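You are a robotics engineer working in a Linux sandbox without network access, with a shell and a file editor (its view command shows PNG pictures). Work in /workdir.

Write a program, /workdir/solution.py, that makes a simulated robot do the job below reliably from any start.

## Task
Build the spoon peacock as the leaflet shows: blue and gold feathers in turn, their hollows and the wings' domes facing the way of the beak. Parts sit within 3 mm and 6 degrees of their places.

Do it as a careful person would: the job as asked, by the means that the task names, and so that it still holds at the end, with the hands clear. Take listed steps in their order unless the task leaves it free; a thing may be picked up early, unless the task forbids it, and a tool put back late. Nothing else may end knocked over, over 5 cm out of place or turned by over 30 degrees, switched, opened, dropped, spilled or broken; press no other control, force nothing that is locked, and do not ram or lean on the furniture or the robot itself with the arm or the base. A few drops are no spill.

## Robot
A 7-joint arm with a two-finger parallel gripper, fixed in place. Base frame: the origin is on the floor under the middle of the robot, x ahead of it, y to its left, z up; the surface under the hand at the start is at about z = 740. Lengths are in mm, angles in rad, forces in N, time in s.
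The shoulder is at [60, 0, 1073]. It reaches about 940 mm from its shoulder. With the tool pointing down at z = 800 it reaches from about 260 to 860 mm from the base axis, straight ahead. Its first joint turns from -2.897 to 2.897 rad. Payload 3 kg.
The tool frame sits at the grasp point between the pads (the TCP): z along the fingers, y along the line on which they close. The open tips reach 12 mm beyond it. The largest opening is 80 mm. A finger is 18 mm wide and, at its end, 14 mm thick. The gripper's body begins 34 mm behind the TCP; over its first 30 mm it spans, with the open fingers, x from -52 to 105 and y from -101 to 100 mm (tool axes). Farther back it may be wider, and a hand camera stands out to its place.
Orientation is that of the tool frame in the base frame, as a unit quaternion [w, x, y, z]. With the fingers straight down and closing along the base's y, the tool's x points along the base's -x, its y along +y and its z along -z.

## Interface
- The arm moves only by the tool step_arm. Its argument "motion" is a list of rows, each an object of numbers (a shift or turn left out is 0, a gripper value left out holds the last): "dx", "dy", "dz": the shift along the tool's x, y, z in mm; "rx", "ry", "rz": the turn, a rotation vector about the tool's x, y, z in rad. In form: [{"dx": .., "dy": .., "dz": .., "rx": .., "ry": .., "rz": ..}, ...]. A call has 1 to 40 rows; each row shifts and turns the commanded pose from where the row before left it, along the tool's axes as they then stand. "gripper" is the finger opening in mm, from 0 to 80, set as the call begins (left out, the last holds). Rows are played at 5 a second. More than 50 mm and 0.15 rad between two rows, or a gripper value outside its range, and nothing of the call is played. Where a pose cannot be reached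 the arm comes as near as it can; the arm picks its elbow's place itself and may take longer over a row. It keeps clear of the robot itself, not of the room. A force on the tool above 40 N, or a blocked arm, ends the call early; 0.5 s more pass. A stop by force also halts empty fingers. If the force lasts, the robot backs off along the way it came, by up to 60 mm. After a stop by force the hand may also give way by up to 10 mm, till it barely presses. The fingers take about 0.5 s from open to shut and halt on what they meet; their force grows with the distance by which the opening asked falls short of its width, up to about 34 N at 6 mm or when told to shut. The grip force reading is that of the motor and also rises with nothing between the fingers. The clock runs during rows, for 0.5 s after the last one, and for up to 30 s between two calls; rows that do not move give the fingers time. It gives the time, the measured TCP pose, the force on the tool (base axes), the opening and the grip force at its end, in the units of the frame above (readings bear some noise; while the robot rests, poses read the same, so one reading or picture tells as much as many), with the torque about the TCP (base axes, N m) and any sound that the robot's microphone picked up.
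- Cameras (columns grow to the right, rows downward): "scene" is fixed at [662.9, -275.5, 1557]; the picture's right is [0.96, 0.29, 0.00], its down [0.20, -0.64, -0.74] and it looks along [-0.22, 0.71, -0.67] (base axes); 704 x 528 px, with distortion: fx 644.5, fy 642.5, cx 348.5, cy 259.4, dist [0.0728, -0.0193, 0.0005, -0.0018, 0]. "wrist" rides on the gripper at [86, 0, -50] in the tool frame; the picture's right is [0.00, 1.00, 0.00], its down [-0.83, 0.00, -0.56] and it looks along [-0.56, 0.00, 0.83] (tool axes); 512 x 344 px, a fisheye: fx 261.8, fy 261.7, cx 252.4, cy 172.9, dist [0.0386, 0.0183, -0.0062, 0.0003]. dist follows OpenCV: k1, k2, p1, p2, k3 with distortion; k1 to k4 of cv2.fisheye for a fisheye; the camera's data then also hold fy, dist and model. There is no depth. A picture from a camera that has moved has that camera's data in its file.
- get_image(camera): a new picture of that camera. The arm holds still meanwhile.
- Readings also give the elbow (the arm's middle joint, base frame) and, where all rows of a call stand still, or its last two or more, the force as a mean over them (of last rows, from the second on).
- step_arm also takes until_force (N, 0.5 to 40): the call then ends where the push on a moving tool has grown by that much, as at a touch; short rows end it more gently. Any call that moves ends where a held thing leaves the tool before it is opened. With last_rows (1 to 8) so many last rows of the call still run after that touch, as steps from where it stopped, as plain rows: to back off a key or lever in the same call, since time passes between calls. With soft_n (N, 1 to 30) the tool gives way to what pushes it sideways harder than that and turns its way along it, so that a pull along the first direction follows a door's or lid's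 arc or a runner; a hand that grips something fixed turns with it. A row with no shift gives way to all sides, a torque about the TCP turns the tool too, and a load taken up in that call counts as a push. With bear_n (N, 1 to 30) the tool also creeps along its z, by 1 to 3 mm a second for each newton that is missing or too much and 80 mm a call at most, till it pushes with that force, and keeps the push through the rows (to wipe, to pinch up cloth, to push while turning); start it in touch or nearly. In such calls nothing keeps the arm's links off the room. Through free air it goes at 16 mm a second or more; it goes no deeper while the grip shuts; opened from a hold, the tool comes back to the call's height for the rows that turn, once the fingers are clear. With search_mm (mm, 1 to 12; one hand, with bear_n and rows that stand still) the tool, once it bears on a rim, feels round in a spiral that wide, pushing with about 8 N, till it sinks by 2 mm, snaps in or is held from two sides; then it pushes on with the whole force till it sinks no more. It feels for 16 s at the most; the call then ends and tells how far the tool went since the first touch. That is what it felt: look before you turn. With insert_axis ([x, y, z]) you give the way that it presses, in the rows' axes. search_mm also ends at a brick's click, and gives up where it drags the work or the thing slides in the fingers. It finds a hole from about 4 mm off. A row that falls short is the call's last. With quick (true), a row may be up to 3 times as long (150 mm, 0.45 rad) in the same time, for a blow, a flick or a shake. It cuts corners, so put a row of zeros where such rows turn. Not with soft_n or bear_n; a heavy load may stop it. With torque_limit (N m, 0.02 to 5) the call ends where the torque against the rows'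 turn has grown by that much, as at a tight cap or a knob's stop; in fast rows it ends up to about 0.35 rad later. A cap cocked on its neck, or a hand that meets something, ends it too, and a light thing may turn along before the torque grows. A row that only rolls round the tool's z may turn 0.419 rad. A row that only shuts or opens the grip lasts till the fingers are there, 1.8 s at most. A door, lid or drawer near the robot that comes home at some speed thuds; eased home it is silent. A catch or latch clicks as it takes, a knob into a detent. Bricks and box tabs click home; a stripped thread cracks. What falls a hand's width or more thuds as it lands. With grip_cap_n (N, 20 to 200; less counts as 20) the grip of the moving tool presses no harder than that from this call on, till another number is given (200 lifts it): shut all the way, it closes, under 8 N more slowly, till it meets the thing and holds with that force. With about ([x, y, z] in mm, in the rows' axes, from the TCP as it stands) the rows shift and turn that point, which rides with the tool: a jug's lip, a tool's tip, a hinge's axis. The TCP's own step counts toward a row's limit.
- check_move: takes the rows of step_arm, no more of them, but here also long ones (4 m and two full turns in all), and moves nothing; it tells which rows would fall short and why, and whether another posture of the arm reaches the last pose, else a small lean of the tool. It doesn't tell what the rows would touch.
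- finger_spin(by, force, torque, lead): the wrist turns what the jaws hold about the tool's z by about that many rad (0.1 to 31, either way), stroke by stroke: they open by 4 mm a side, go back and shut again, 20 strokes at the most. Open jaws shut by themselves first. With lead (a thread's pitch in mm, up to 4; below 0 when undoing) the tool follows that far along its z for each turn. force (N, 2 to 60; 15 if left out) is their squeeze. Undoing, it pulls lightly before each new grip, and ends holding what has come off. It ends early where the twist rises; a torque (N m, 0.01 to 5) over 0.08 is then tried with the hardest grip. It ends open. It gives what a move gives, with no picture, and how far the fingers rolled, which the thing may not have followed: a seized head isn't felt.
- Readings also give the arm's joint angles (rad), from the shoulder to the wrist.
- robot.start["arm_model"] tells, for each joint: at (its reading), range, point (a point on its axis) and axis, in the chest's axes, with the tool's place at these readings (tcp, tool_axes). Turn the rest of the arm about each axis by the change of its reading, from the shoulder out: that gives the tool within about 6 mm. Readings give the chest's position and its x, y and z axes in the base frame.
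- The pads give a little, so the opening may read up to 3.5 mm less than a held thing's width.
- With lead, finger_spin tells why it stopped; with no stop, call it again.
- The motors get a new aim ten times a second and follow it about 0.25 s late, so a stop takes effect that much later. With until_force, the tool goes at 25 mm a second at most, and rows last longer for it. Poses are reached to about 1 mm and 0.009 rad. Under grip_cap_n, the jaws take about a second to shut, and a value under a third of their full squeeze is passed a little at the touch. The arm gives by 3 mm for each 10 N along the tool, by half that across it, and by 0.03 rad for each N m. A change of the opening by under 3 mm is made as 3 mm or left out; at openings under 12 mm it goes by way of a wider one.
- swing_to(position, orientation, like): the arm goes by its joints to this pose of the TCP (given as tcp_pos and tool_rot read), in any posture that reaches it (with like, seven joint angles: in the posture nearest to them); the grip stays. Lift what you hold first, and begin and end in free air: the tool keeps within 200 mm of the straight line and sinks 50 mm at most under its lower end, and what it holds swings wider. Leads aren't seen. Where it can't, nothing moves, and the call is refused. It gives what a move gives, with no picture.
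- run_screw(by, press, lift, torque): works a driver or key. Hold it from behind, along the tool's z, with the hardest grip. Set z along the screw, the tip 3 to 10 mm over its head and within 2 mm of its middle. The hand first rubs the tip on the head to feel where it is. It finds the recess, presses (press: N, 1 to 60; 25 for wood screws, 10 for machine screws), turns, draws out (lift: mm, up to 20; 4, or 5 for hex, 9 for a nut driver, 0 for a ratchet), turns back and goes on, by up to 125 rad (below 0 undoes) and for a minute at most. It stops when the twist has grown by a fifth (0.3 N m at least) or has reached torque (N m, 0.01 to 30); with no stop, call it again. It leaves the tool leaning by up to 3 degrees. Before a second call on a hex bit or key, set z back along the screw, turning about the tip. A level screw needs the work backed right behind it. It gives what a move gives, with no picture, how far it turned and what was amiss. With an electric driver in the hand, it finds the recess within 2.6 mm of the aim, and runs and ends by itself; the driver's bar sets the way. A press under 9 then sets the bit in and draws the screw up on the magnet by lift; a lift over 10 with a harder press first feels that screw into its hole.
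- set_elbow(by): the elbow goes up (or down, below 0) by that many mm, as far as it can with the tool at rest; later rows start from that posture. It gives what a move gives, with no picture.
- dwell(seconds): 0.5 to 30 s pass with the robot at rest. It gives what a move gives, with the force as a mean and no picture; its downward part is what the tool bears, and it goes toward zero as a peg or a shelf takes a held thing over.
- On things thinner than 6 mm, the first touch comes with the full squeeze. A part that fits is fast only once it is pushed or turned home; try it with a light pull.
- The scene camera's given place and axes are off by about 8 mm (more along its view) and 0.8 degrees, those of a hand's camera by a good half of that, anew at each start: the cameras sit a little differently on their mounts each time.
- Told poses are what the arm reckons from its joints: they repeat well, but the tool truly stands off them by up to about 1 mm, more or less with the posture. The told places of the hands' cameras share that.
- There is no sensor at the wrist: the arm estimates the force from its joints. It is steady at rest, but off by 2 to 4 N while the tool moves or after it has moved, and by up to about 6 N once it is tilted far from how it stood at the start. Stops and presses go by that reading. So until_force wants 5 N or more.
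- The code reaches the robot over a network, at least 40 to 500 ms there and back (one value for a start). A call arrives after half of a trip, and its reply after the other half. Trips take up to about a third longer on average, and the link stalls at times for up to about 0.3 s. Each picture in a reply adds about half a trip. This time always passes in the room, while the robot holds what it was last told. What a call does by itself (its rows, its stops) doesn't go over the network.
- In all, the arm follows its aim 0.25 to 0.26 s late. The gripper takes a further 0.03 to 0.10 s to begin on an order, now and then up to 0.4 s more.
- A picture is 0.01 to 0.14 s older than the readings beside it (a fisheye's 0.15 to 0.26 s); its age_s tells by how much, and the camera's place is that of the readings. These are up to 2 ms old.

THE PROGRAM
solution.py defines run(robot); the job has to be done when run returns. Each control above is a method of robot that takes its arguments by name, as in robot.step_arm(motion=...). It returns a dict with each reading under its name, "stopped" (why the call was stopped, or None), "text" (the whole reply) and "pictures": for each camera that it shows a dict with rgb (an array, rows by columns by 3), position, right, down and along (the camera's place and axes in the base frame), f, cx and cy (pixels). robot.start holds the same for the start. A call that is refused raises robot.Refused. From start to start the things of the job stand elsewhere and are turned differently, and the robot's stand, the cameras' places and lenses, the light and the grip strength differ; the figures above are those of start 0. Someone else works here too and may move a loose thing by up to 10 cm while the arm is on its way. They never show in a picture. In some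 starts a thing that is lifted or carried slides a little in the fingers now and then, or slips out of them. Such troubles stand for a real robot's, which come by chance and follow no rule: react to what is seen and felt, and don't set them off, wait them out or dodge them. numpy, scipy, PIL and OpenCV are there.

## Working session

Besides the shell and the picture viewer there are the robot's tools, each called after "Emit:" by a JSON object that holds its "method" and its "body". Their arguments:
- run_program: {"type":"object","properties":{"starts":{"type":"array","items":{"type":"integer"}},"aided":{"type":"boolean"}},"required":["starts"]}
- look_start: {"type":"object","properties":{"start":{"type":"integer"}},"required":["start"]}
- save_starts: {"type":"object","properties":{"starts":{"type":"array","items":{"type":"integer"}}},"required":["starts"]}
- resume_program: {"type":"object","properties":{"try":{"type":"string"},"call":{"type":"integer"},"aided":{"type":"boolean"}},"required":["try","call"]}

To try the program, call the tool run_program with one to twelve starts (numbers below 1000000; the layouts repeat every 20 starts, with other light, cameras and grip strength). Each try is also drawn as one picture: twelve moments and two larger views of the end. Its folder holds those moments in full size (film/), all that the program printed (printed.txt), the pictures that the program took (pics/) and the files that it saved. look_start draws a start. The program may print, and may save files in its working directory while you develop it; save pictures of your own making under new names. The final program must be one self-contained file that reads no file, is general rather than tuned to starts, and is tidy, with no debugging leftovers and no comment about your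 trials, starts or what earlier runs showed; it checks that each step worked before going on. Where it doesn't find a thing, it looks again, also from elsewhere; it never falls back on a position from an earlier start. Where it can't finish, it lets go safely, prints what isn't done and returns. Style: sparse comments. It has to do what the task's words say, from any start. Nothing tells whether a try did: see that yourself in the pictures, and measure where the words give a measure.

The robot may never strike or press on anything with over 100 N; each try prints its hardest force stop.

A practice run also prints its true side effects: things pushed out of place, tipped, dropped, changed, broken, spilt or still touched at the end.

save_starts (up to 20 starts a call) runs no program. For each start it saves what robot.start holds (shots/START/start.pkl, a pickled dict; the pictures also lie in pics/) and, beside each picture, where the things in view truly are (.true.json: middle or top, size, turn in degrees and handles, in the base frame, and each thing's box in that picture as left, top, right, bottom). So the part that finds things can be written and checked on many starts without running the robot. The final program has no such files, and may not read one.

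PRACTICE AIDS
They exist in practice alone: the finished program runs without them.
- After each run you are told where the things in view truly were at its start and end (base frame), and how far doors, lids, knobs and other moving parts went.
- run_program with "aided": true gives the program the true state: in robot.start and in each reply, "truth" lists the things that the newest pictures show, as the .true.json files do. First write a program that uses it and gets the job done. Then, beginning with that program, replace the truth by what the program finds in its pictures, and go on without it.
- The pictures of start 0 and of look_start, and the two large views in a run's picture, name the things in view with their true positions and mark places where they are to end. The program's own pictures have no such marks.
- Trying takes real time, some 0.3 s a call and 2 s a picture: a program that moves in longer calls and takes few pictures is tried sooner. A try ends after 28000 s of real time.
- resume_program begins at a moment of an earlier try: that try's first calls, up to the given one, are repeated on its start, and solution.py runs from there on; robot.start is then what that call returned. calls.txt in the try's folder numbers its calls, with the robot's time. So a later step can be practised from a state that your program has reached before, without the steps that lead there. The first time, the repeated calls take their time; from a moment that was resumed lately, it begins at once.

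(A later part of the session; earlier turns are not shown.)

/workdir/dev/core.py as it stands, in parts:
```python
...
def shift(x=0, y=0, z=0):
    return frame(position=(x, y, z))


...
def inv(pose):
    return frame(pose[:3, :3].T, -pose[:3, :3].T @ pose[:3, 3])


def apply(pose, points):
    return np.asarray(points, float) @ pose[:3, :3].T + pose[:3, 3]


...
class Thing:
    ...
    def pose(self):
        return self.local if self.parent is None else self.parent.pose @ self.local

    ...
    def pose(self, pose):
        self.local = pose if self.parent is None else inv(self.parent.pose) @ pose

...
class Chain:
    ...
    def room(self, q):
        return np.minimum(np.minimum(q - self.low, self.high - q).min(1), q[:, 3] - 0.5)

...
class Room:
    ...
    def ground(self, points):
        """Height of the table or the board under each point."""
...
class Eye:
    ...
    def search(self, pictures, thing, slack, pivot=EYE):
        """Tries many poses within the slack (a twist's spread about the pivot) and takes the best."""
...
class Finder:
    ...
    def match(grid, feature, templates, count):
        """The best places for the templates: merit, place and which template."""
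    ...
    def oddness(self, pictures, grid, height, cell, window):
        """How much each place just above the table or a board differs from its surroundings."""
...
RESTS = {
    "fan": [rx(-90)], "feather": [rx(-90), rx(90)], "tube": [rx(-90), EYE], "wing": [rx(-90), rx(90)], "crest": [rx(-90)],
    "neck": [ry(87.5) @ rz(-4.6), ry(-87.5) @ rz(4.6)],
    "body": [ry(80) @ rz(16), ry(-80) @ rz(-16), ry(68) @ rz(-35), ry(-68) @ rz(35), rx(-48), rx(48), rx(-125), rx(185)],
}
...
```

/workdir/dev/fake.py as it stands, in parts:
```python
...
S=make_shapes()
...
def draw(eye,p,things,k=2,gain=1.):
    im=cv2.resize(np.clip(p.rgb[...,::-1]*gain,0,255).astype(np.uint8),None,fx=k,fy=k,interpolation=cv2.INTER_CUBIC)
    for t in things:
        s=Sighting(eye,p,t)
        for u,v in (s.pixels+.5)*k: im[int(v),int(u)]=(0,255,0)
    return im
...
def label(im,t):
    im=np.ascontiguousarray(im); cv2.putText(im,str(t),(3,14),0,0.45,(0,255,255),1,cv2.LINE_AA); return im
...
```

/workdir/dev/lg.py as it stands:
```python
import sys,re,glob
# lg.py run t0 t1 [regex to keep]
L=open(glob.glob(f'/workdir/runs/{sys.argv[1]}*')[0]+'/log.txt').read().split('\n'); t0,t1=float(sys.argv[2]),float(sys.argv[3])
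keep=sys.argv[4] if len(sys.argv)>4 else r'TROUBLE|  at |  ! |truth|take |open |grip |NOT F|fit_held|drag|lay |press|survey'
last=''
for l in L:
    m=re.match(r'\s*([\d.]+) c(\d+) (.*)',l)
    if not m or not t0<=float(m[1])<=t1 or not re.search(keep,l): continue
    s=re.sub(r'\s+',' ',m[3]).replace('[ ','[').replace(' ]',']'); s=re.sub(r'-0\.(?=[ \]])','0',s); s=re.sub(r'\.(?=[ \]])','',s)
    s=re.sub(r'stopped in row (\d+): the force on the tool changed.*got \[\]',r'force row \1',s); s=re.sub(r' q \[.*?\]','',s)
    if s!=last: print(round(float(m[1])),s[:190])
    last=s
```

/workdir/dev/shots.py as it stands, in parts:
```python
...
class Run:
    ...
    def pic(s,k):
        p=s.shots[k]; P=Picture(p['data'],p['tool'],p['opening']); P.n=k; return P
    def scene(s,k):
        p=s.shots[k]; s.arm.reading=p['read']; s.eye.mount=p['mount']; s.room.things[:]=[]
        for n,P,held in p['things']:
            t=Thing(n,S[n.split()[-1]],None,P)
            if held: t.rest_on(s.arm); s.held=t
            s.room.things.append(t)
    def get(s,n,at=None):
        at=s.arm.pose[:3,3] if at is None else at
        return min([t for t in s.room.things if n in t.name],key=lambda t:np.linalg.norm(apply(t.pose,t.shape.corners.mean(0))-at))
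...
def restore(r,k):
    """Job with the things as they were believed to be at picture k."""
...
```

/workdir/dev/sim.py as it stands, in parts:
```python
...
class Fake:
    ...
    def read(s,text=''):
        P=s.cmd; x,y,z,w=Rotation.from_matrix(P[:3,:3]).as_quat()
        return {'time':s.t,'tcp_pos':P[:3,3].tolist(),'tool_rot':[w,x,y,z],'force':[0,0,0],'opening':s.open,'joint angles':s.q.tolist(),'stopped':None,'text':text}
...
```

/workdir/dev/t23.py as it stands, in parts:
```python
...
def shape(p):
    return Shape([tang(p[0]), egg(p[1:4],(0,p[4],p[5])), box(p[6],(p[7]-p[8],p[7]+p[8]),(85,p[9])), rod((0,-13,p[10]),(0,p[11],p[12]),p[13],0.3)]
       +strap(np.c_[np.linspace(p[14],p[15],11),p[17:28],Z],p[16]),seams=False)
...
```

View /workdir/runs/028_start57/film.png

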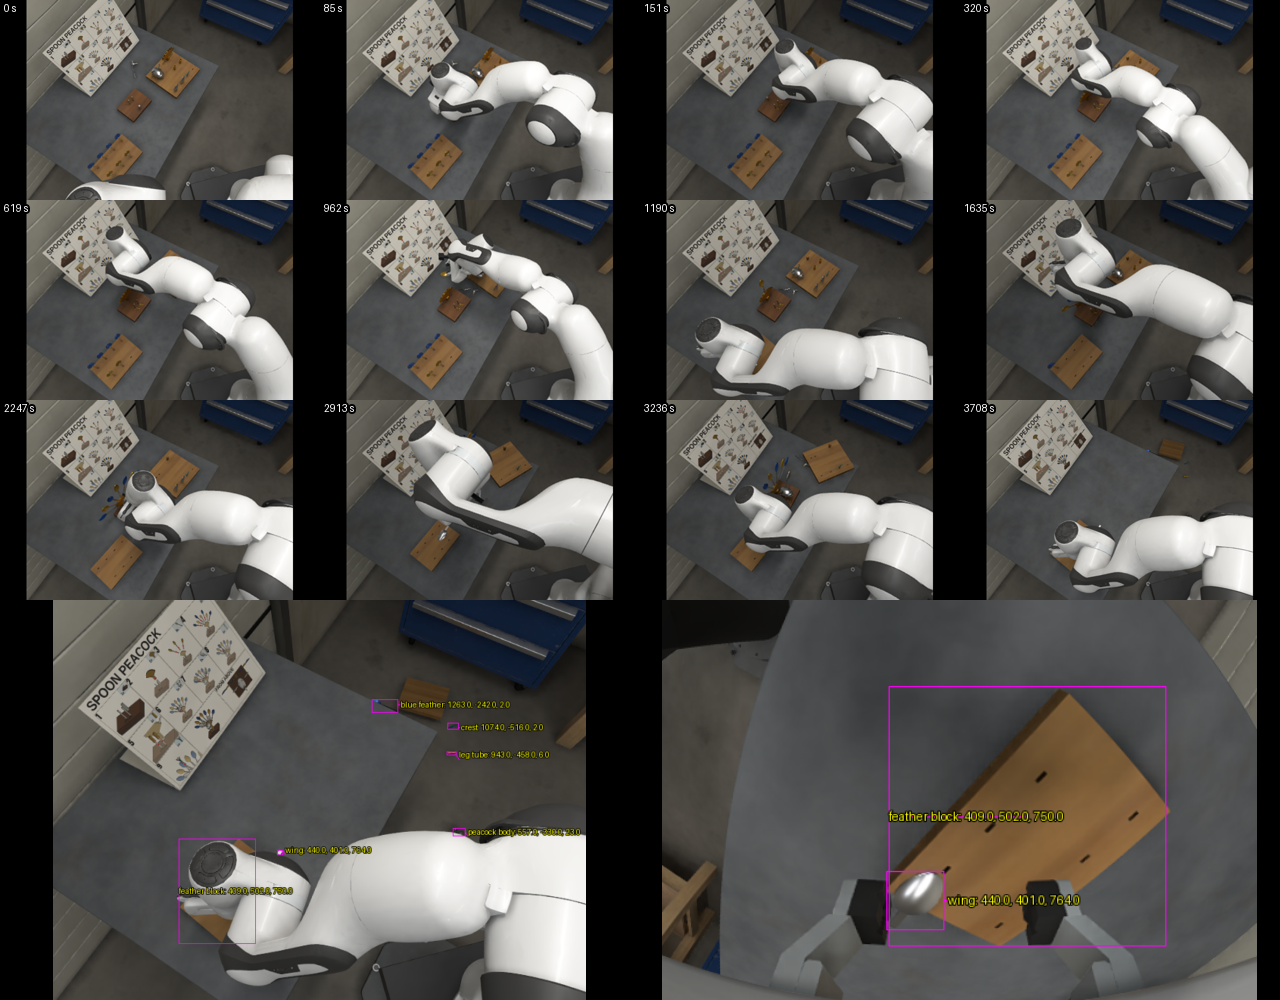

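```bash
cd /workdir && sed -n 868,960p runs/028_start57/log.txt | sed -E 's/\s+/ /g; s/\[ /[/g' | cut -c1-210 | grep -v creep | head -80
```

```text
3073.9 c1615 drift [-0.7 0.2 -1. -0.1 0. 0.3]
3080.2 c1620 lying 579 [100.9 233.3 739.3] 0.17 [-1. -0.1 0. ] truth [-67.7 -964.4 7. ] off [-36.3 457.9 452.7] tilt 87 vs 87.5
3089.6 c1626 lying 582 [241.9 2.9 739.3] 0.22 [-1. -0.1 0. ] truth [-67.7 -964.4 7. ] off [43.7 -591.9 271.5] tilt 87 vs 87.2
3103.6 c1632 lying 585 [446.6 456.9 759.3] 0.57 [1. -0.3 0. ] truth [-67.7 -964.4 7. ] off [-40.3 -1.3 452.8] tilt 87 vs 87.9
3117.9 c1638 lying 588 [206.4 -139. 739.3] 0.2 [1. -0.1 0. ] truth [-67.7 -964.4 7. ] off [-53. -188.8 694.6] tilt 87 vs 87.5
3117.9 c1638 survey
3141.1 c1653 find wing 
3159.0 c1659 lying 598 [448.4 464.4 762.8] 1.09 [-0. -1. -0.] truth [-354.7 -60.9 25.4] off [0.5 -0.7 0.7] tilt 90 vs 90.0
3159.0 c1659 [482.2 430.3 760.8 -85.1 -35.1 35.7] truth [-354.7 -60.9 25.4] off [0.5 -0.7 0.7] tilt 90 vs 90.0
3159.0 c1659 find neck 
3171.9 c1665 lying 601 [733.2 181.9 749.1] 0.74 [-1. -0. 0.] truth [79.4 -53.5 7.3] off [0.1 -1.7 -1.2] tilt 87 vs 87.3
3171.9 c1665 [842.6 204.4 744.2 106.7 32.5 -113.2] truth [79.4 -53.5 7.3] off [0.1 -1.7 -1.2] tilt 87 vs 87.3
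3171.9 c1665 set_plinth
3171.9 c1665 take plinth 
3186.6 c1668 fit [604] plinth 0.72 [0.2 0.1 -0.2 0. 0. -0. ]
3192.3 c1670 fit [604, 605] plinth 0.64 [-0.1 0.2 -0.4 0. -0. 0.1]
3197.6 c1673 open 12.5 err [0.5 0. -0. 0. 0.1 0. ] q [0.3 0.7 0.1 1.7 0.1 0.6 -0.7] F [-1.3 -2.4 1.6]
3207.6 c1678 study plinth
3213.6 c1682 study 0.7
3213.6 c1682 truth [0. 1.3 40.5] off [0. 1.3 0.5] tilt 0 vs 0.0
3213.6 c1682 [607.2 321. 739.5 -0. -0. -39.6]
3213.6 c1682 plan wing 
3213.6 c1682 grip 11 to body [-16.3 12.1 50.5 0. -45. 0. ]
3213.6 c1682 rake wing
3225.2 c1686 ! stopped in row 9: the force on the tool changed by as much as was asked; the commanded pose now lies on the row's line, as far along as the tool got [] F [1.1, -2.7, 1.4] open 0.0
3234.1 c1689 raked to [464.3 363.2 760.8]
3234.1 c1689 find wing 
3243.8 c1695 lying 608 [429.8 397.3 762.8] 0.55 [0. -1. -0.] truth [-180.8 -48.4 24.5] off [1.3 0.7 -23.1] tilt 90 vs 90.2
3267.1 c1707 lying 614 [434.5 404.2 758.5] 0.89 [-0. -1. 0.] truth [-180.8 -48.4 24.5] off [0.7 0.2 0.9] tilt 90 vs 89.9
3267.1 c1707 [466.2 369. 760.6 -84.8 -35.2 35.5] truth [-180.8 -48.4 24.5] off [0.7 0.2 0.9] tilt 90 vs 89.9
3267.1 c1707 plan wing 
3267.1 c1707 grip 12 to body [-16.3 12.1 50.5 0. -45. 0. ]
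3267.1 c1707 take wing 
3275.8 c1710 fit [617] wing 0.51 [0.6 0.1 0.5 0. 0.1 0.2]
3277.3 c1712 fit [617, 618] wing 0.51 [-0.8 0. 0.3 0. 0.7 -0.2]
3283.7 c1716 open 0.0 not 36.5740193504652
3287.5 c1718 TROUBLE Moved the fingers did not get hold of the wing ['advance', 'pick2', 'pick', 'take2', 'take'] [409.1 426.5 801.6]
3287.5 c1718 survey
3309.6 c1733 find wing 
3326.1 c1739 lying 626 [431.4 403.9 762.6] 0.87 [-0. -1. 0.] truth [-179.9 -45.6 24.5] off [-0.5 0.3 -0.5] tilt 90 vs 89.9
3326.1 c1739 [467.1 370.9 760.6 -85.6 -32.9 35. ] truth [-179.9 -45.6 24.5] off [-0.5 0.3 -0.5] tilt 90 vs 89.9
3326.1 c1739 find neck 
3340.7 c1745 lying 629 [781.6 171. 747.6] 0.66 [-1. 0. 0.2] truth [226.8 17.8 7.4] off [4.1 0. -1.7] tilt 87 vs 80.3
3356.9 c1751 lying 632 [765.4 179.5 744. ] 0.6 [-1. -0.1 0. ] truth [226.8 17.8 7.4] off [2.4 -0.9 -2.5] tilt 87 vs 88.0
3375.6 c1758 lying 635 [147.9 -433. 744. ] 0.0 [-1. -0. 0.] truth [226.8 17.8 7.4] off [0.1 -1.7 -1.2] tilt 87 vs 87.3
3392.9 c1763 lying 638 [677.9 487. 744. ] 0.18 [-1. -0.1 0. ] truth [226.8 17.8 7.4] off [-42.6 264.7 -255.6] tilt 87 vs 87.5
3392.9 c1763 lying 640 [1292.9 -373. 744. ] 0.0 [-1. -0. 0.] truth [226.8 17.8 7.4] off [0.1 -1.7 -1.2] tilt 87 vs 87.3
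3392.9 c1763 [841.3 205.6 743. 98.9 26.8 -116.4] truth [226.8 17.8 7.4] off [4.1 0. -1.7] tilt 87 vs 80.3
3392.9 c1763 plan wing 
3392.9 c1763 grip 9 to body [-16.3 12.1 50.5 0. -45. 0. ]
3392.9 c1763 take wing 
3405.5 c1765 fit [640] wing 0.59 [0.3 0.1 -0.5 -0. -1.7 0.1]
3407.0 c1767 fit [640, 641] wing 0.61 [-0.2 0.2 0.1 0. 0.4 -0. ]
3413.4 c1771 open 0.0 not 33.88039188477713
3417.1 c1773 TROUBLE Moved the fingers did not get hold of the wing ['advance', 'pick2', 'pick', 'take2', 'take'] [412.5 428.5 802.1]
3417.1 c1773 survey
3441.6 c1788 find wing 
3456.4 c1794 lying 649 [433.3 405.1 762.5] 0.93 [-0. -1. 0.] truth [-333.6 862.2 24. ] off [0.8 0.2 -0. ] tilt 90 vs 90.0
3456.4 c1794 [468.4 371.5 760.7 -85.3 -34.5 35.9] truth [-333.6 862.2 24. ] off [0.8 0.2 -0. ] tilt 90 vs 90.0
3456.4 c1794 find neck 
3460.9 c1795 drift [-0.5 0.8 -7.8 0.5 -1.1 -0.1]
3460.9 c1797 ! None ['heard: thud, thud, thud'] F [1.0, -1.7, 0.5] open 49.3
3464.0 c1797 drift [0.5 0.6 3.8 -0.4 0. 0.1]
3468.6 c1799 drift [-0.1 -0.6 2. -0. 0.1 0.2]
3468.6 c1800 lying 652 [781. 172.8 754.6] 0.42 [1. -0.1 0. ] truth [213.8 1043.1 5. ] off [-5.3 133.3 1.2] tilt 86 vs 87.5
3468.6 c1800 lying 655 [1170.4 -213. 744. ] 0.0 [-1. 0. 0.2] truth [213.8 1043.1 5. ] off [-9.8 127.2 -111.5] tilt 86 vs 80.3
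3473.7 c1801 drift [0.1 -0.1 1.4 -0.2 0.3 -0. ]
3481.1 c1806 lying 655 [765.4 179.5 744. ] 0.53 [1. 0.1 0.2] truth [213.8 1043.1 5. ] off [-30.5 -87. 107.5] tilt 87 vs 80.6
3481.1 c1806 lying 658 [1032.9 -483. 744. ] 0.0 [-1. 0. 0.2] truth [213.8 1043.1 5. ] off [-9.8 127.2 -111.5] tilt 87 vs 80.3
3481.1 c1807 ! None ['heard: thud, thud, thud'] F [-0.7, -2.2, 0.5] open 49.3
3491.0 c1810 lying 658 [882.9 -438. 744. ] 0.0 [-1. 0. 0.2] truth [466.4 799.3 -734. ] off [755.3 412.1 -59. ] tilt 87 vs 80.3
3510.1 c1816 lying 660 [100.9 230.8 739.3] 0.14 [-1. -0.1 0. ] truth [466.4 799.3 -734. ] off [722.5 443.1 808.5] tilt 87 vs 87.5
3510.1 c1816 lying 663 [1069.9 232. 739.3] 0.0 [-1. 0. 0.2] truth [466.4 799.3 -734. ] off [755.3 412.1 -59. ] tilt 87 vs 80.3
3520.2 c1822 lying 663 [208.9 -139. 739.3] 0.24 [-1. -0.1 0. ] truth [466.4 799.3 -734. ] off [835.6 -653.8 -219.1] tilt 87 vs 87.5
3529.4 c1828 lying 666 [246.9 0.4 739.3] 0.25 [-1. -0. 0.] truth [466.4 799.3 -734. ] off [772.1 -758.7 -134.8] tilt 87 vs 87.2
3539.1 c1834 lying 669 [219.6 116.8 739.3] 0.22 [1. -0.1 0. ] truth [466.4 799.3 -734. ] off [-805.1 -690.3 375.7] tilt 87 vs 87.3
3539.1 c1834 GIVE UP wing
3539.1 c1834 survey
3563.0 c1849 find neck 
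3573.0 c1850 drift [-0.4 1.6 -8.8 0. -1.3 -0.3]
```

```bash
cd /workdir && K='TROUBLE|lying|take |open [0-9.]+ not|grip |  ! |rake|DROP|survey|study'; python dev/lg.py 028_start41 165 300 "$K" | cut -c1-150; echo; python dev/lg.py 028_start53 135 220 "$K" | cut -c1-150; echo; python dev/lg.py 028_start54 320 470 "$K" | cut -c1-150; echo;  python dev/lg.py 028_start56 235 330 "$K" | cut -c1-150;  python dev/lg.py 028_start56 1030 1110 "$K" | cut -c1-150; echo;  python dev/lg.py 028_start52 768 850 "$K" | cut -c1-150
```

```text
183 DROP fan [571.2 -125.8 925.9] rel [47.5 16.3 186.5]
183  ! None ['heard: thud'] F [-0.8, -1.9, 1.1] open 17.6
186 TROUBLE Slipped the fan slipped out of the fingers ['advance', 'insert', 'travel2', 'travel2', 'travel', 'play2', 'grip', 'play2', 'play'] [566.9 
209  lying 39 [572.2 -126.7 767.8] 0.36 [0 -1 -0.1] truth [44.5 15.8 69.6] off [26.7 -35.9 10.6] tilt 0 vs 93.8
209 survey
252  lying 49 [239.5 127.5 740.2] 0.06 [0 -1 -0.1] truth [44.8 15.5 69.6] off [439.5 -57.4 -43.4] tilt 0 vs 93.8
259  lying 52 [260.4 -16.1 740.2] 0.1 [0 -1 -0.1] truth [44.8 15.5 69.6] off [-310.5 -82.4 244] tilt 0 vs 93.8
259 study fan
266  study 0.16
266 survey

139 DROP fan [692.6 209.4 910] rel [310.2 138.7 170.4]
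139  ! None ['heard: thud'] F [-0.7, -0.4, -0.6] open 17.6
142 TROUBLE Slipped the fan slipped out of the fingers ['advance', 'insert', 'travel2', 'travel2', 'travel', 'play2', 'grip', 'play2', 'play'] [675.3 
154 survey
179 study fan
194  study 0.19
194 study fan
202  study 0.19
202 survey

322 DROP blue feather [370.4 460.1 1097.8] rel [-6.7 16.8 358.5]
322  ! None ['heard: thud'] F [-0.8, -0.1, -1.3] open 16.1
323  ! None ['heard: thud'] F [-1.0, -0.2, -1.2] open 0.0
325 TROUBLE Slipped the blue feather slipped out of the fingers ['advance', 'insert', 'travel2', 'travel2', 'travel', 'play2', 'grip', 'play2', 'play'
352  lying 64 [447.3 371.2 741.4] 1.08 [0 -1 0] truth [100.3 -40.4 2.5] off [-0.2 -0.4 -0.4] tilt 87 vs 87.4
352  grip none
352 rake blue feather
368  ! force row 6 F [-0.8, 0.7, 0.3] open 0.0
376  raked to [369.4 276.6 741.1]
390  lying 67 [430 342.9 744] 1.07 [0 -1 0] truth [99.6 -73.7 2.5] off [0.2 -0.2 0.4] tilt 87 vs 87.4
390  grip none
390 study plinth
404  study 0.69
404 rake blue feather
413  ! force row 9 F [0.7, 0.1, 0.6] open 0.0
421  raked to [400.5 290.7 741.3]
439  lying 72 [459.9 358.1 744.1] 1.17 [0 -1 0] truth [118.5 -45.6 2.7] off [0.4 -0.5 -0.3] tilt 87 vs 87.3
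439  grip none
439 study plinth
452  study 0.68
452 rake blue feather
467  ! force row 6 F [-0.9, 0.2, 2.8] open 0.0

240 DROP gold feather [542.5 408.8 1032.4] rel [31.1 -21 292.9]
240  ! None ['heard: thud, thud'] F [-0.3, 0.7, -0.5] open 16.2
242 TROUBLE Slipped the gold feather slipped out of the fingers ['advance', 'insert', 'travel2', 'travel2', 'travel', 'play2', 'grip', 'play2', 'play'
268  lying 46 [775.6 387.3 761.4] 0.54 [0.1 1 0] truth [231.4 37.5 24.8] off [0.5 -0.6 15.8] tilt 90 vs 89.5
268 survey
268  ! None ['out of reach, approached as far as the arm can: row 7 (row 7: the arm is stretched; short by 9.0 mm and 0.0 rad)'] F [-1.5, 0.9, 0.6] op
298 study gold feather
314  study 0.12
314 survey
1033 DROP body [590.9 326.8 938.9] rel [109.9 -72.4 200.4]
1033  ! None ['heard: thud'] F [-2.3, 0.3, -1.5] open 22.3
1035 TROUBLE Slipped the body slipped out of the fingers ['advance', 'insert', 'travel2', 'travel2', 'travel', 'play2', 'grip', 'play2', 'play'] [577.
1052  lying 183 [831.4 483.3 733.3] 0.0 [0 0 1] truth [130.7 -9.4 25.1] off [26.6 45.3 -145.2] tilt 79 vs 0.2
1063  lying 184 [846.4 265.3 753.3] 0.41 [0 -0.8 -0.6] truth [130.7 -9.4 25.1] off [-133 128.8 -143.3] tilt 79 vs 124.6
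1081  lying 187 [791.8 153.9 753.3] 0.32 [0 0.7 0.7] truth [130.7 -9.4 25.1] off [-249.1 4.4 -39.4] tilt 79 vs 47.7
1081 survey

771 DROP body [518.4 -149 1092.5] rel [48.5 83.5 352.9]
771  ! None ['heard: thud'] F [-1.1, -0.4, -0.1] open 22.4
773 TROUBLE Slipped the body slipped out of the fingers ['advance', 'insert', 'travel2', 'travel2', 'travel', 'play2', 'grip', 'play2', 'play'] [521.1
800  lying 137 [769.5 -60.5 733.2] 0.37 [-0.9 0.3 0.2] truth [40.9 100.8 35.4] off [23.4 -67 261.2] tilt 0 vs 78.4
824  lying 140 [549 -151.4 733.3] 0.5 [-0.9 0.2 0.2] truth [40.9 100.8 35.4] off [-12.4 -11.3 11.4] tilt 0 vs 78.4
824 survey
```

```bash
cd /workdir/dev && cat > drops.py <<'E'
"""Lists each drop of a run with the true pose of the fallen part."""
from shots import *
import re,sys,pickle
out=[]
for d in sorted(glob.glob(f'/workdir/runs/{sys.argv[1]}_*')):
    name=d.split('/')[-1]; L=open(d+'/log.txt').read().split('\n')
    ev=[(float(m[1]),int(m[2]),m[3]) for l in L if (m:=re.match(r'\s*([\d.]+) c(\d+) TROUBLE Slipped the (.*) slipped',l))]
    if not ev: continue
    r=Run(name)
    for t,c,part in ev:
        ks=[k for k,s in enumerate(r.shots) if s['calls']>c][:9]
        if not ks: continue
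        s0=r.shots[ks[0]]; pl=[P for n,P,h in s0['things'] if n=='plinth'][0]
        known=[apply(P,(S[n.split()[-1]].corners.min(0)+S[n.split()[-1]].corners.max(0))/2) for n,P,h in s0['things'] if n==part]
        T=[x for k in ks for x in r.shots[k]['truth'] if part in x['name'] and 'block' not in x['name'] and all(np.linalg.norm(np.array(x['centre'])-q)>12 for q in known)]
        r.scene(ks[0]); tcp=np.array(r.shots[ks[0]-1]['read']['tcp_pos'])
        drop=[l for l in L if f' c{c} TROUBLE Slipped' in l][0]; at=np.array(drop[drop.rindex('[')+1:drop.rindex(']')].split(),float)
        if not T: print(name[-2:],int(t),part,'not in view, from',at); continue
        x=T[0]; cen=np.array(x['centre']); g=r.room.ground(cen[None])[0]
        print(name[-2:],int(t),ks[0],part[:6],f"h{at[2]-740:.0f} flew{np.linalg.norm((cen-at)[:2]):.0f} rel",apply(inv(pl),cen)[:2].round().astype(int),f"r{np.hypot(*cen[:2]):.0f} ground{g-740:.0f} z+{cen[2]-g:.1f} tilt{x['tilt']}")
        out.append(dict(run=name,t=t,k=ks[0],part=part,truth=x))
pickle.dump(out,open(f'drops{sys.argv[1]}.pkl','wb'))
E
python drops.py 028
```

```text
41 185 36 fan h187 flew16 rel [44 16] r583 ground28 z+41.4 tilt0
42 358 61 blue f h311 flew0 rel [-111   96] r647 ground20 z+94.0 tilt0
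42 514 88 blue f h281 flew43 rel [  67 -106] r530 ground0 z+2.0 tilt87
42 869 142 tube h158 flew49 rel [ 130 -177] r517 ground20 z+6.0 tilt90
43 382 66 blue f h213 flew100 rel [-162   79] r706 ground0 z+4.0 tilt90
43 546 84 blue f h113 flew75 rel [-175   75] r697 ground0 z+4.0 tilt90
43 932 143 blue f h214 flew100 rel [-225   85] r716 ground0 z+17.0 tilt101
43 1365 221 wing h161 flew512 rel [ 293 -554] r397 ground0 z+-736.0 tilt82
43 1588 266 wing h341 flew389 rel [-296 -267] r404 ground0 z+5.0 tilt90
43 1884 322 neck h188 flew54 rel [-278  -23] r623 ground20 z+7.0 tilt88
46 325 52 gold f h297 flew139 rel [-239  -44] r731 ground0 z+2.0 tilt87
46 381 60 gold f h276 flew134 rel [-284 -136] r675 ground0 z+4.0 tilt90
46 482 73 gold f h40 flew32 rel [  33 -120] r577 ground0 z+4.0 tilt90
46 775 118 blue f h243 flew77 rel [-147 -109] r634 ground0 z+4.0 tilt90
46 842 128 blue f h72 flew19 rel [-151 -134] r612 ground0 z+11.0 tilt99
46 946 141 blue f h144 flew27 rel [  63 -115] r580 ground0 z+4.0 tilt90
46 1236 186 blue f h256 flew73 rel [ 17 -22] r676 ground28 z+6.4 tilt93
46 1945 295 blue f h127 flew98 rel [320  51] r782 ground20 z+4.0 tilt90
46 2437 369 blue f h40 flew10 rel [  -6 -144] r560 ground0 z+4.0 tilt90
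46 2667 408 wing h136 flew60 rel [273 -69] r654 ground20 z+4.0 tilt82
46 2849 430 wing h293 flew290 rel [-449 -119] r793 ground0 z+-736.0 tilt82
47 361 58 gold f h230 flew62 rel [-248   99] r841 ground0 z+2.0 tilt87
47 607 86 gold f h124 flew370 rel [-296 -381] r355 ground0 z+-738.0 tilt87
47 1275 220 neck h136 flew5 rel [-347  -16] r694 ground20 z+77.0 tilt3
49 175 31 gold f h162 flew27 rel [ 144 -197] r394 ground20 z+94.0 tilt30
49 950 159 blue f h232 flew59 rel [ -82 -141] r566 ground0 z+2.0 tilt87
49 1171 201 tube h143 flew127 rel [247  61] r624 ground0 z+6.0 tilt90
49 1640 292 crest h189 flew34 rel [310  16] r575 ground0 z+2.0 tilt88
49 1690 303 crest h249 flew220 rel [371  35] r598 ground0 z+13.0 tilt62
49 1741 314 crest h217 flew128 rel [289 -30] r529 ground0 z+2.0 tilt88
52 480 84 blue f h367 flew102 rel [-32 124] r606 ground0 z+2.0 tilt87
52 607 102 tube h168 flew5 rel [295 120] r565 ground20 z+17.0 tilt0
52 773 134 body h356 flew36 rel [ 41 101] r559 ground0 z+35.0 tilt0
53 141 25 fan h171 flew25 rel [309 136] r721 ground20 z+41.0 tilt0
54 324 61 blue f h360 flew96 rel [100 -40] r559 ground0 z+2.0 tilt87
55 143 24 neck h90 flew16 rel [-1 90] r639 ground0 z+7.0 tilt88
55 361 61 gold f h162 flew79 rel [-124 -115] r526 ground20 z+2.0 tilt87
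55 570 93 gold f h239 flew120 rel [-144  -92] r558 ground20 z+4.0 tilt90
55 793 120 gold f h211 flew43 rel [-138  -64] r574 ground20 z+3.0 tilt92
55 1137 191 gold f h215 flew37 rel [-240 -145] r592 ground20 z+4.0 tilt90
55 1682 261 gold f h243 flew89 rel [293  93] r604 ground0 z+2.0 tilt87
55 1955 310 blue f h167 flew70 rel [-313  -11] r735 ground0 z+2.0 tilt87
55 2106 337 tube h238 flew15 rel [222 103] r611 ground0 z+6.0 tilt90
55 2224 357 tube h306 flew22 rel [133  44] r560 ground0 z+6.0 tilt90
55 2341 375 tube h124 flew5 rel [166  -1] r564 ground0 z+6.0 tilt90
55 2452 395 body h263 flew85 rel [111  88] r663 ground0 z+24.0 tilt79
56 242 43 gold f h296 flew184 rel [231  38] r836 ground20 z+4.0 tilt90
56 629 116 blue f h202 flew61 rel [87 23] r744 ground0 z+20.0 tilt109
56 1035 180 body h200 flew73 rel [131  -9] r740 ground0 z+24.0 tilt79
57 133 24 neck h152 flew123 rel [100  -8] r702 ground0 z+7.0 tilt88
57 280 55 gold f h240 flew73 rel [131  62] r782 ground0 z+4.0 tilt90
57 784 144 gold f h92 flew7 rel [  37 -139] r561 ground0 z+4.0 tilt90
57 853 158 gold f h196 flew22 rel [160 127] r851 ground0 z+4.0 tilt90
57 1153 211 gold f h267 flew100 rel [-239  -48] r652 ground20 z+-1.0 tilt90
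57 1735 317 tube h149 flew39 rel [ 342 -112] r715 ground20 z+6.0 tilt90
57 1783 325 tube h165 flew10 rel [-222 -131] r565 ground20 z+6.0 tilt90
57 2068 375 tube h179 flew37 rel [-192 -124] r565 ground20 z+6.0 tilt90
57 2338 428 wing h215 flew42 rel [  5 -87] r602 ground0 z+5.0 tilt90
57 2501 456 wing h96 flew13 rel [-196 -108] r581 ground20 z+5.0 tilt90
```

```bash
cd /workdir/dev && cat > t51.py <<'E'
from shots import *
import sys
rows=[]
for run,k,name in (('028_start56',180,'body'),('028_start53',25,'fan'),('028_start55',395,'body'),('028_start56',43,'gold feather')):
    r=Run(run); j=restore(r,k); P=[r.pic(k+i) for i in range(3)]
    part=[p for p in j.parts if p.name==name and p not in j.room.things][0]
    ims=[label(draw(j.eye,p,[],1),p.n) for p in P]
    centre=np.array([*apply(P[0].tool@j.eye.mount,(0,0,330))[:2],740]); steps=np.arange(-350,350,2.5)
    grid=np.dstack(np.meshgrid(centre[0]+steps,centre[1]+steps,[0.0])); grid[...,2]=j.room.ground(grid)
    h=np.ptp(apply(RESTS[part.kind][0],part.shape.corners)[:,2])/2
    f=j.finder.oddness(P,grid,h,2.5,45); im=cv2.resize(cv2.cvtColor((f*255).astype(np.uint8),cv2.COLOR_GRAY2BGR),(344,344))
    rows.append(np.hstack([cv2.resize(i,(400,269)) for i in ims]+[cv2.resize(im,(269,269))]))
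cv2.imwrite('../v/a.png',np.vstack(rows))
E
python t51.py
```

```text
(no output)
```

View /workdir/v/a.png

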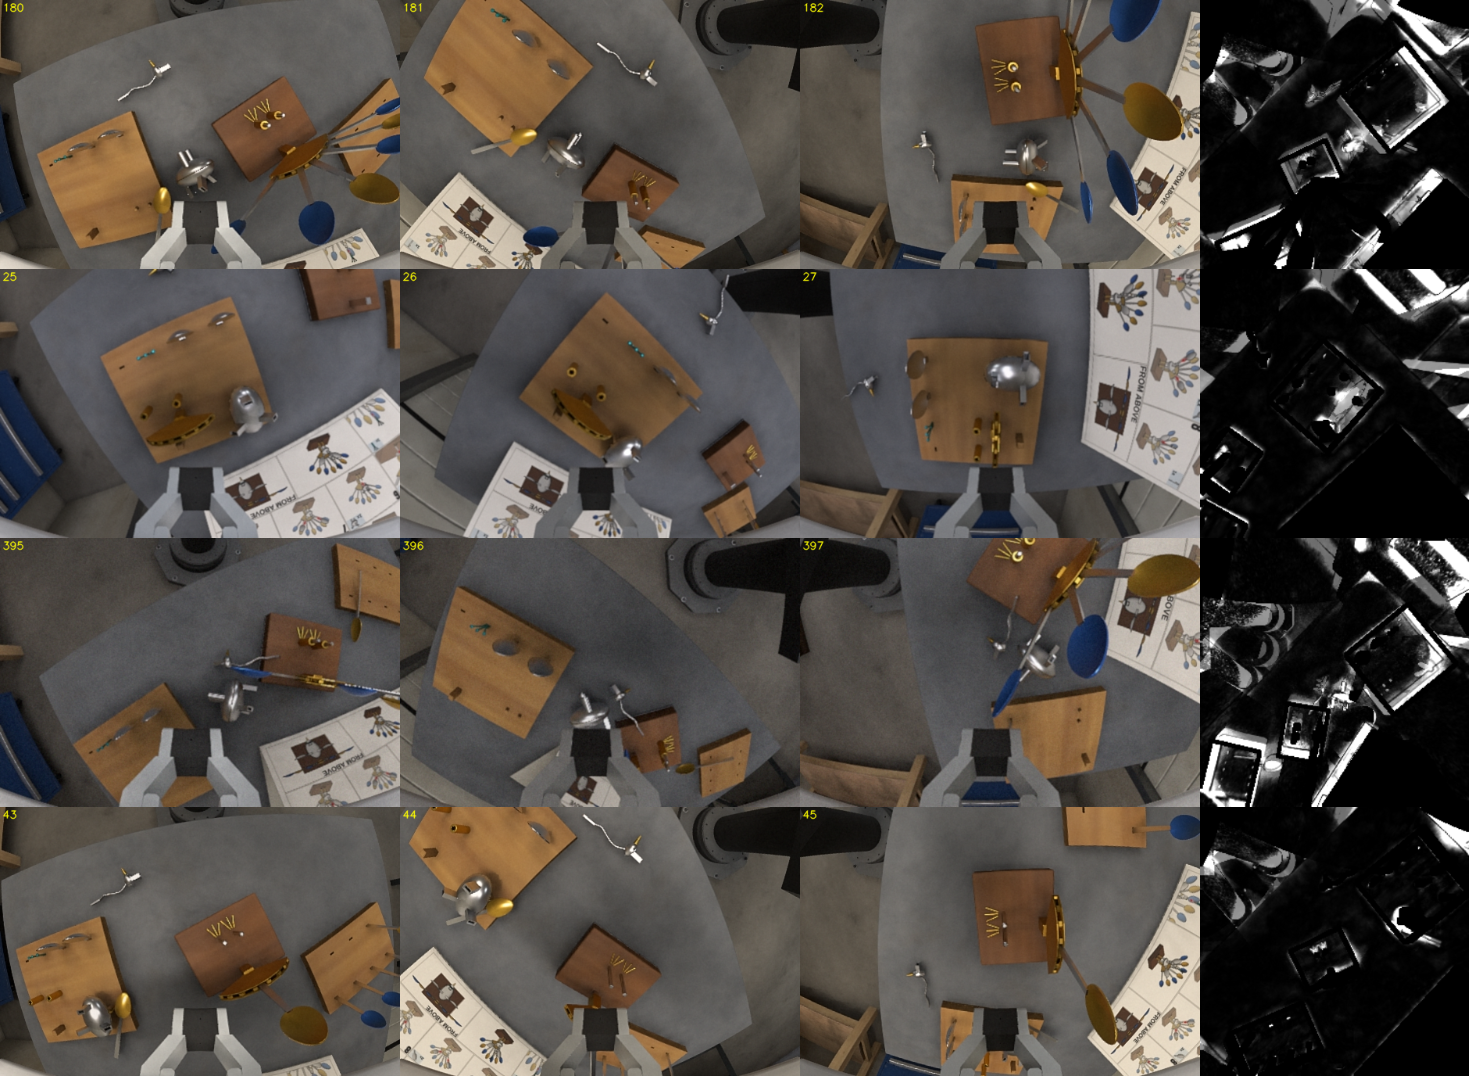

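```bash
cd /workdir/dev && cat > pinches.py <<'E'
"""Lists the takes of lying parts."""
from shots import *
import re,sys
for d in sorted(glob.glob(f'/workdir/runs/{sys.argv[1]}_*')):
    name=d.split('/')[-1]; L=[re.sub(r'\s+',' ',l).strip() for l in open(d+'/log.txt')]; r=None
    for i,l in enumerate(L):
        m=re.match(r'([\d.]+) c(\d+) take (.*)',l)
        if not m or m[3]=='plinth': continue
        r=r or Run(name); c=int(m[2]); end=next((k for k in range(i+1,len(L)) if re.search(r' open [\d.]+ (not|err)|TROUBLE',L[k])),None)
        if end is None: continue
        c1=int(re.match(r'[\d.]+ c(\d+)',L[end])[1]); ks=[k for k,s in enumerate(r.shots) if c<s['calls']<=c1]
        if not ks: continue
        r.scene(ks[-1]); t=r.get(m[3],apply(r.arm.pose,(0,0,30)))
        if abs(t.pose[2,2])>0.8 or (t.name=='neck' and len(sys.argv)<3): continue
        G=inv(t.pose)@r.arm.pose@shift(z=30); tip=apply(G,(0,0,10))
        T=[x for x in r.shots[ks[-1]]['truth'] if t.name in x['name'] and 'block' not in x['name']]; cen=apply(t.pose,(t.shape.corners.min(0)+t.shape.corners.max(0))/2)
        x=min(T,key=lambda x:np.linalg.norm(cen-x['centre'])) if T else None
        stop=[q for q in L[i:end] if ' ! ' in q]; nxt=next((q for q in L[end+1:] if re.search('TROUBLE|take ',q)),'')
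        print(name[-2:],int(float(m[1])),ks[-1],t.name.split()[-1][:4],'up',t.pose[2,:3].round(1),f"lean{np.degrees(np.arccos(-r.arm.pose[2,2])):.0f} z{tip[2]:.0f}",'off',(t.pose[:3,:3].T@(x['centre']-cen)).round(1) if x else '',re.search(r'open [\d.]+( not [\d.]{4})?|TROUBLE.{30}',L[end])[0],'STOP' if stop else '','->',re.sub(r'.* c\d+ (TROUBLE \w+ the )?','',nxt).split('[')[0][-28:])
E
python pinches.py 028 | sed -E 's/\[ +/[/g; s/ +/ /g; s/-0\.( |\])/0\1/g; s/\.( |\])/\1/g'
```

```text
42 576 98 feat up [0 -1 0] lean38 z69 off [-0.3 -0.3 0 ] open 4.6 -> oWay no clear way was found 
43 516 83 feat up [0 1 0] lean0 z74 off [-0.9 0.4 -0.1] open 4.1 STOP -> slipped out of the fingers 
43 574 91 feat up [0 1 0] lean0 z74 off [-0.5 0.3 0.5] TROUBLE Moved the fingers did not get STOP -> take blue feather
43 663 106 feat up [0 1 0] lean0 z74 off [-0.4 0.4 0.5] open 4.8 -> take blue feather
43 722 111 feat up [0 1 0] lean46 z69 off [-0.7 0.4 0.1] open 4.4 -> blue feather did not go in 
43 958 150 feat up [-0.1 1 -0.2] lean47 z69 off [0 1.2 -0.1] open 4.6 -> take blue feather
46 353 59 feat up [0 -1 0.1] lean38 z68 off [0 -0.3 -0.5] open 4.3 -> slipped out of the fingers 
46 409 67 feat up [0 1 0] lean25 z81 off [0.2 0.1 -0.3] open 4.3 -> take gold feather
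46 463 72 feat up [0 1 0] lean46 z69 off [0 0.5 -1.2] open 4.3 -> slipped out of the fingers 
46 497 77 feat up [0 1 0] lean38 z68 off [0 0.4 -1.7] open 4.3 -> gold feather did not go in 
46 814 127 feat up [0 -1 0] lean1 z74 off [-0.3 -4.2 0.2] open 4.7 -> slipped out of the fingers 
46 868 135 feat up [0 -1 -0.2] lean0 z74 off [-0.1 0.7 -0.3] open 4.3 -> take blue feather
46 923 140 feat up [0 -1 0] lean46 z69 off [0 0.1 -0.5] open 4.3 -> slipped out of the fingers 
46 974 148 feat up [0 1 0] lean38 z68 off [0.5 0.6 -1.4] open 4.3 -> her is not where it was put 
46 1126 171 feat up [0 -1 0] lean38 z68 off [0.4 -0.3 -1 ] open 4.3 -> take blue feather
46 1504 234 feat up [0 -1 0] lean1 z74 off [-0.5 -4.4 -0.5] open 0.0 not 5.92 -> et hold of the blue feather 
46 1605 249 feat up [0 1 0] lean1 z74 off [-0.6 -0.8 0 ] open 0.0 not 5.92 -> et hold of the blue feather 
46 1699 264 feat up [0 -1 0] lean1 z74 off [-0.2 -4.5 0.2] open 0.0 not 5.92 -> et hold of the blue feather 
46 1853 285 feat up [0 -0.9 0.3] lean0 z74 off [-0.1 -4 -1 ] open 4.7 -> take blue feather
46 1903 290 feat up [0 1 0] lean46 z69 off [-0.4 0.4 -1.2] open 4.3 -> to have slid in the fingers 
46 2220 345 feat up [0 -1 0] lean1 z108 off [0.1 -1.5 20.7] open 0.0 not 28.3 -> et hold of the blue feather 
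46 2350 363 feat up [0 1 0] lean38 z81 off [0.3 0.1 1.2] open 4.3 -> take blue feather
46 2418 368 feat up [0 1 0] lean38 z68 off [0.1 0.3 -0.9] open 4.3 -> slipped out of the fingers 
46 2695 415 wing up [-0.1 1 0.1] lean26 z20 off [-0.7 -0.1 -0.4] open 6.5 -> take wing
46 2746 420 wing up [0.1 1 0.1] lean47 z44 off [0.1 -0.3 -0.5] open 34.2 -> wing did not go in 
46 2877 436 wing up [0 -1 0] lean46 z44 off [-93.1 -40.7 205.4] TROUBLE Moved the wing is not where i -> take wing
46 2967 454 wing up [0 -1 0] lean46 z44 off [-71.7 -40.5 203.1] open 1.8 not 36.5 STOP -> id not get hold of the wing 
46 3227 492 wing up [0 -1 0] lean46 z43 off [-154.5 -36.3 58.9] open 26.6 not 33.8 STOP -> id not get hold of the wing 
46 3334 510 wing up [0 -1 0] lean46 z44 off [-165.7 -39 47.1] open 0.0 not 36.5 -> id not get hold of the wing 
46 3439 527 wing up [0 1 0.1] lean3 z49 off [162.9 29.5 72.5] TROUBLE Moved the wing is not where i -> take wing
46 3612 554 wing up [0 1 0.1] lean46 z44 off [117 36.4 20.6] open 0.0 not 36.6 -> id not get hold of the wing 
46 3718 572 wing up [0 -1 0] lean46 z44 off [-110.3 -42.5 -15.3] open 0.0 not 33.8 STOP -> id not get hold of the wing 
46 3822 590 wing up [0 1 0.1] lean46 z44 off [83.4 39.9 14.7] open 0.0 not 36.6 -> id not get hold of the wing 
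46 4024 620 wing up [0 1 0.1] lean46 z44 off [149.7 28.7 115 ] TROUBLE Moved the wing is not where i -> take wing
47 574 85 feat up [0 -1 0.1] lean2 z109 off [-0.7 -0.3 -0.5] open 25.8 -> slipped out of the fingers 
49 380 69 feat up [-0.1 -1 -0.2] lean25 z66 off [0.4 0.2 -0.4] open 5.1 -> plinth is not where it was 
49 623 99 feat up [0 -1 0] lean46 z104 off [-0.1 1.1 -0.5] open 26.2 -> take gold feather
49 974 166 feat up [0 -1 0] lean38 z68 off [-0.7 0.6 -0.1] open 4.6 -> blue feather did not go in 
49 1196 208 tube up [-0.1 -1 0 ] lean6 z27 off [0.1 0.5 0.5] open 10.9 -> take tube
49 1239 216 tube up [0 -1 0] lean2 z27 off [0 -0.1 0.3] open 10.9 -> take tube
49 1663 299 cres up [0 -1 0] lean0 z46 off [0 -0.1 0.8] open 25.6 -> slipped out of the fingers 
49 1713 310 cres up [0 -1 0.3] lean38 z41 off [0.1 4 -0.8] open 25.6 -> slipped out of the fingers 
49 1799 324 cres up [0 -1 0] lean0 z46 off [-0.5 0.8 0.8] open 25.6 -> 
55 544 92 feat up [0 1 0] lean25 z102 off [0 -5.4 -0.1] open 26.2 -> slipped out of the fingers 
55 768 119 feat up [-0.2 -0.9 -0.3] lean47 z102 off [0.2 -4.6 -0.8] open 26.2 -> slipped out of the fingers 
55 1200 203 feat up [0 1 0] lean1 z74 off [-0.3 0.2 -2.4] open 4.6 -> take gold feather
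55 1265 208 feat up [0 1 0] lean38 z68 off [-0.3 0 -1.9] open 4.6 -> gold feather did not go in 
55 1430 228 feat up [0 1 0] lean38 z67 off [-0.2 0.1 -1.2] open 4.6 -> to have slid in the fingers 
55 1568 246 feat up [0 1 0] lean38 z68 off [0.3 -0.4 -1.5] open 4.6 -> take gold feather
55 1704 268 feat up [0 -1 0] lean46 z104 off [0.5 0 -1 ] open 26.6 -> take blue feather
55 1978 317 feat up [0 -1 0] lean0 z74 off [0.2 0.1 0.4] open 4.9 -> take blue feather
55 2016 322 feat up [0 -1 0] lean46 z69 off [0.5 1 -0.1] open 4.6 -> take tube
55 2133 344 tube up [0.1 -1 0 ] lean8 z27 off [-0.2 -0.2 0.6] open 11.0 -> take tube
55 2318 374 tube up [0.1 -1 0 ] lean8 z27 off [0.4 -0.1 0.5] open 11.0 -> slipped out of the fingers 
55 2365 382 tube up [0.1 -1 0 ] lean8 z27 off [0.1 -0.2 0.5] open 11.0 -> take body
56 699 126 feat up [0.1 -1 -0.3] lean38 z67 off [0.1 -0.6 0.4] open 4.6 -> take blue feather
56 757 131 feat up [0 -1 0] lean46 z69 off [0.4 -0.5 -0.3] open 4.2 -> take blue feather
57 303 62 feat up [0 1 0] lean0 z109 off [-0.3 0.3 1.8] open 0.0 not 28.3 -> et hold of the gold feather 
57 380 77 feat up [0 1 0] lean0 z110 off [-0.6 0.4 1.6] open 0.0 not 28.3 -> et hold of the gold feather 
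57 486 95 feat up [0 1 0] lean0 z109 off [0.5 0.5 1 ] open 0.0 not 28.3 STOP -> et hold of the gold feather 
57 561 110 feat up [0 1 0] lean1 z109 off [0.2 0.3 1.5] open 0.0 not 28.3 -> et hold of the gold feather 
57 638 125 feat up [0 1 0] lean1 z109 off [-0.2 0.4 1.4] open 0.0 not 28.3 -> et hold of the gold feather 
57 757 143 feat up [0 1 0] lean0 z74 off [0.1 0.1 0.5] open 4.8 -> slipped out of the fingers 
57 806 151 feat up [0 1 0] lean38 z68 off [0.2 0.6 -0.5] open 4.3 -> gold feather did not go in 
57 875 165 feat up [0 1 0] lean46 z114 off [-1.5 0.5 1.2] open 0.0 not 28.1 STOP -> et hold of the gold feather 
57 954 180 feat up [0 1 0] lean46 z114 off [0 0.5 1 ] open 26.0 -> take gold feather
57 997 185 feat up [0 1 0] lean38 z68 off [-0.2 0.3 -0.8] open 4.5 -> take gold feather
57 1342 243 feat up [0.2 -0.9 -0.3] lean39 z101 off [-0.8 -0.3 0.7] open 26.3 -> take gold feather
57 1391 248 feat up [0 -1 0] lean38 z68 off [0.9 -0.4 0 ] open 4.8 -> take gold feather
57 1757 324 tube up [-0.1 -1 0 ] lean5 z27 off [0.3 -0.2 -0.2] open 10.8 -> slipped out of the fingers 
57 1806 331 tube up [-0.1 -1 0 ] lean38 z21 off [10.7 -0.9 -80.5] TROUBLE Moved the tube is not where i -> take tube
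57 1957 361 tube up [0.1 -1 0 ] lean26 z35 off [0.6 -0.1 -0.8] open 10.8 -> take tube
57 1993 366 tube up [-0.1 -1 0 ] lean38 z21 off [0.6 -0.2 0.2] open 10.8 -> take tube
57 2053 374 tube up [0.1 -1 0 ] lean38 z21 off [-0.6 -0.2 0.6] open 10.9 -> slipped out of the fingers 
57 2090 382 tube up [-0.1 -1 0 ] lean39 z20 off [0.4 -0.3 -0.5] open 10.8 -> take tube
57 2155 390 tube up [-0.1 -1 0 ] lean38 z21 off [0 -0.2 0.4] open 10.9 -> take body
57 2360 435 wing up [0 -1 0] lean38 z19 off [0.5 -0.4 0.8] open 6.9 -> take wing
57 2403 440 wing up [0 -1 0] lean46 z43 off [0.9 -0.7 0.2] open 27.3 not 36.5 -> id not get hold of the wing 
57 2479 455 wing up [0 -1 0] lean46 z7 off [0.7 -0.5 0.5] open 6.9 -> slipped out of the fingers 
57 2523 463 wing up [0 -1 0] lean46 z44 off [0.3 -0.6 1 ] open 27.4 not 33.8 -> id not get hold of the wing 
57 2879 541 wing up [0 -1 0] lean46 z44 off [-0.1 -0.7 0.7] open 0.0 not 33.8 -> id not get hold of the wing 
57 2966 559 wing up [0 -1 0] lean38 z42 off [-0.2 -0.7 0.3] open 0.0 not 33.8 STOP -> id not get hold of the wing 
57 3267 618 wing up [0 -1 0] lean46 z44 off [0.1 0.1 0.4] open 0.0 not 36.5 -> id not get hold of the wing 
57 3392 641 wing up [0 -1 0] lean46 z44 off [0.4 0.2 0 ] open 0.0 not 33.8 -> id not get hold of the wing 
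```

```bash
cd /workdir/dev && cat > lyings.py <<'E'
import re,sys,glob,collections,numpy as np,pickle
T=collections.defaultdict(lambda:[[],[],[]]); cases=[]
for d in sorted(sum([glob.glob(f'/workdir/runs/{a}_*') for a in sys.argv[1:]],[])):
    part=None; giveup=False
    for l in open(d+'/log.txt'):
        l=re.sub(r'\s+',' ',l)
        if 'GIVE UP' in l: giveup=True
        if m:=re.search(r' find (.*) ',l): part=m[1]
        if (m:=re.search(r'([\d.]+) c\d+ lying (\d+) \[(.*?)\] ([-\d.]+) \[.*?\] truth \[(.*?)\] off \[(.*?)\] tilt (\d+) vs ([\d.]+)',l)) and float(m[4])>0:
            off=np.linalg.norm(np.array(m[6].split(),float)); k=0 if off<3.5 else 1 if off<30 else 2
            cases.append((d.split('/')[-1],int(m[2]),part,np.array(m[3].split(),float),float(m[4]),off,giveup))
            if not giveup: T[part.split()[-1]][k].append((float(m[4]),d[-2:]+':'+m[2]))
for p,(a,b,c) in T.items():
    print(p,len(a),'right low:',*[f'{s}({w})' for s,w in sorted(a)[:5]],'| near:',*[f'{s}({w})' for s,w in sorted(b)[::-1][:14]],'| wrong high:',*[f'{s}({w})' for s,w in sorted(c)[::-1][:5]])
pickle.dump(cases,open('lyings.pkl','wb'))
E
python lyings.py 028
```

```text
neck 44 right low: 0.66(46:275) 0.67(46:341) 0.68(46:225) 0.68(46:356) 0.68(57:15) | near: 0.77(57:555) 0.66(57:629) 0.64(57:552) 0.6(57:632) | wrong high: 0.6(57:504) 0.6(57:480) 0.57(57:585) 0.57(57:570) 0.53(57:655)
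fan 0 right low: | near: | wrong high: 0.36(41:39) 0.16(41:67) 0.1(41:88) 0.1(41:52) 0.09(41:64)
feather 77 right low: 0.84(46:242) 0.85(46:272) 0.92(46:359) 0.98(46:353) 0.99(55:96) | near: 1.08(54:142) 1.06(54:197) 1.05(46:123) 1.04(55:99) 1.03(47:76) 1.0(55:88) 0.96(55:115) 0.91(46:222) 0.9(46:281) 0.85(46:257) 0.81(46:230) 0.79(57:216) 0.73(55:110) 0.6(46:338) | wrong high: 0.54(49:59) 0.51(46:302) 0.5(57:219) 0.49(46:316) 0.48(55:104)
tube 10 right low: 0.98(57:345) 1.0(57:320) 1.03(57:370) 1.04(57:328) 1.07(49:212) | near: | wrong high: 0.7(42:145) 0.55(57:342) 0.3(57:351) 0.23(57:339)
wing 13 right low: 0.81(57:431) 0.87(57:626) 0.89(57:614) 0.93(57:649) 1.01(57:459) | near: 0.55(57:608) | wrong high: 0.5(57:524) 0.48(57:518) 0.46(57:512) 0.44(57:521) 0.35(43:224)
crest 3 right low: 1.02(49:320) 1.04(49:317) 1.1(49:295) | near: 0.86(49:306) | wrong high:
```

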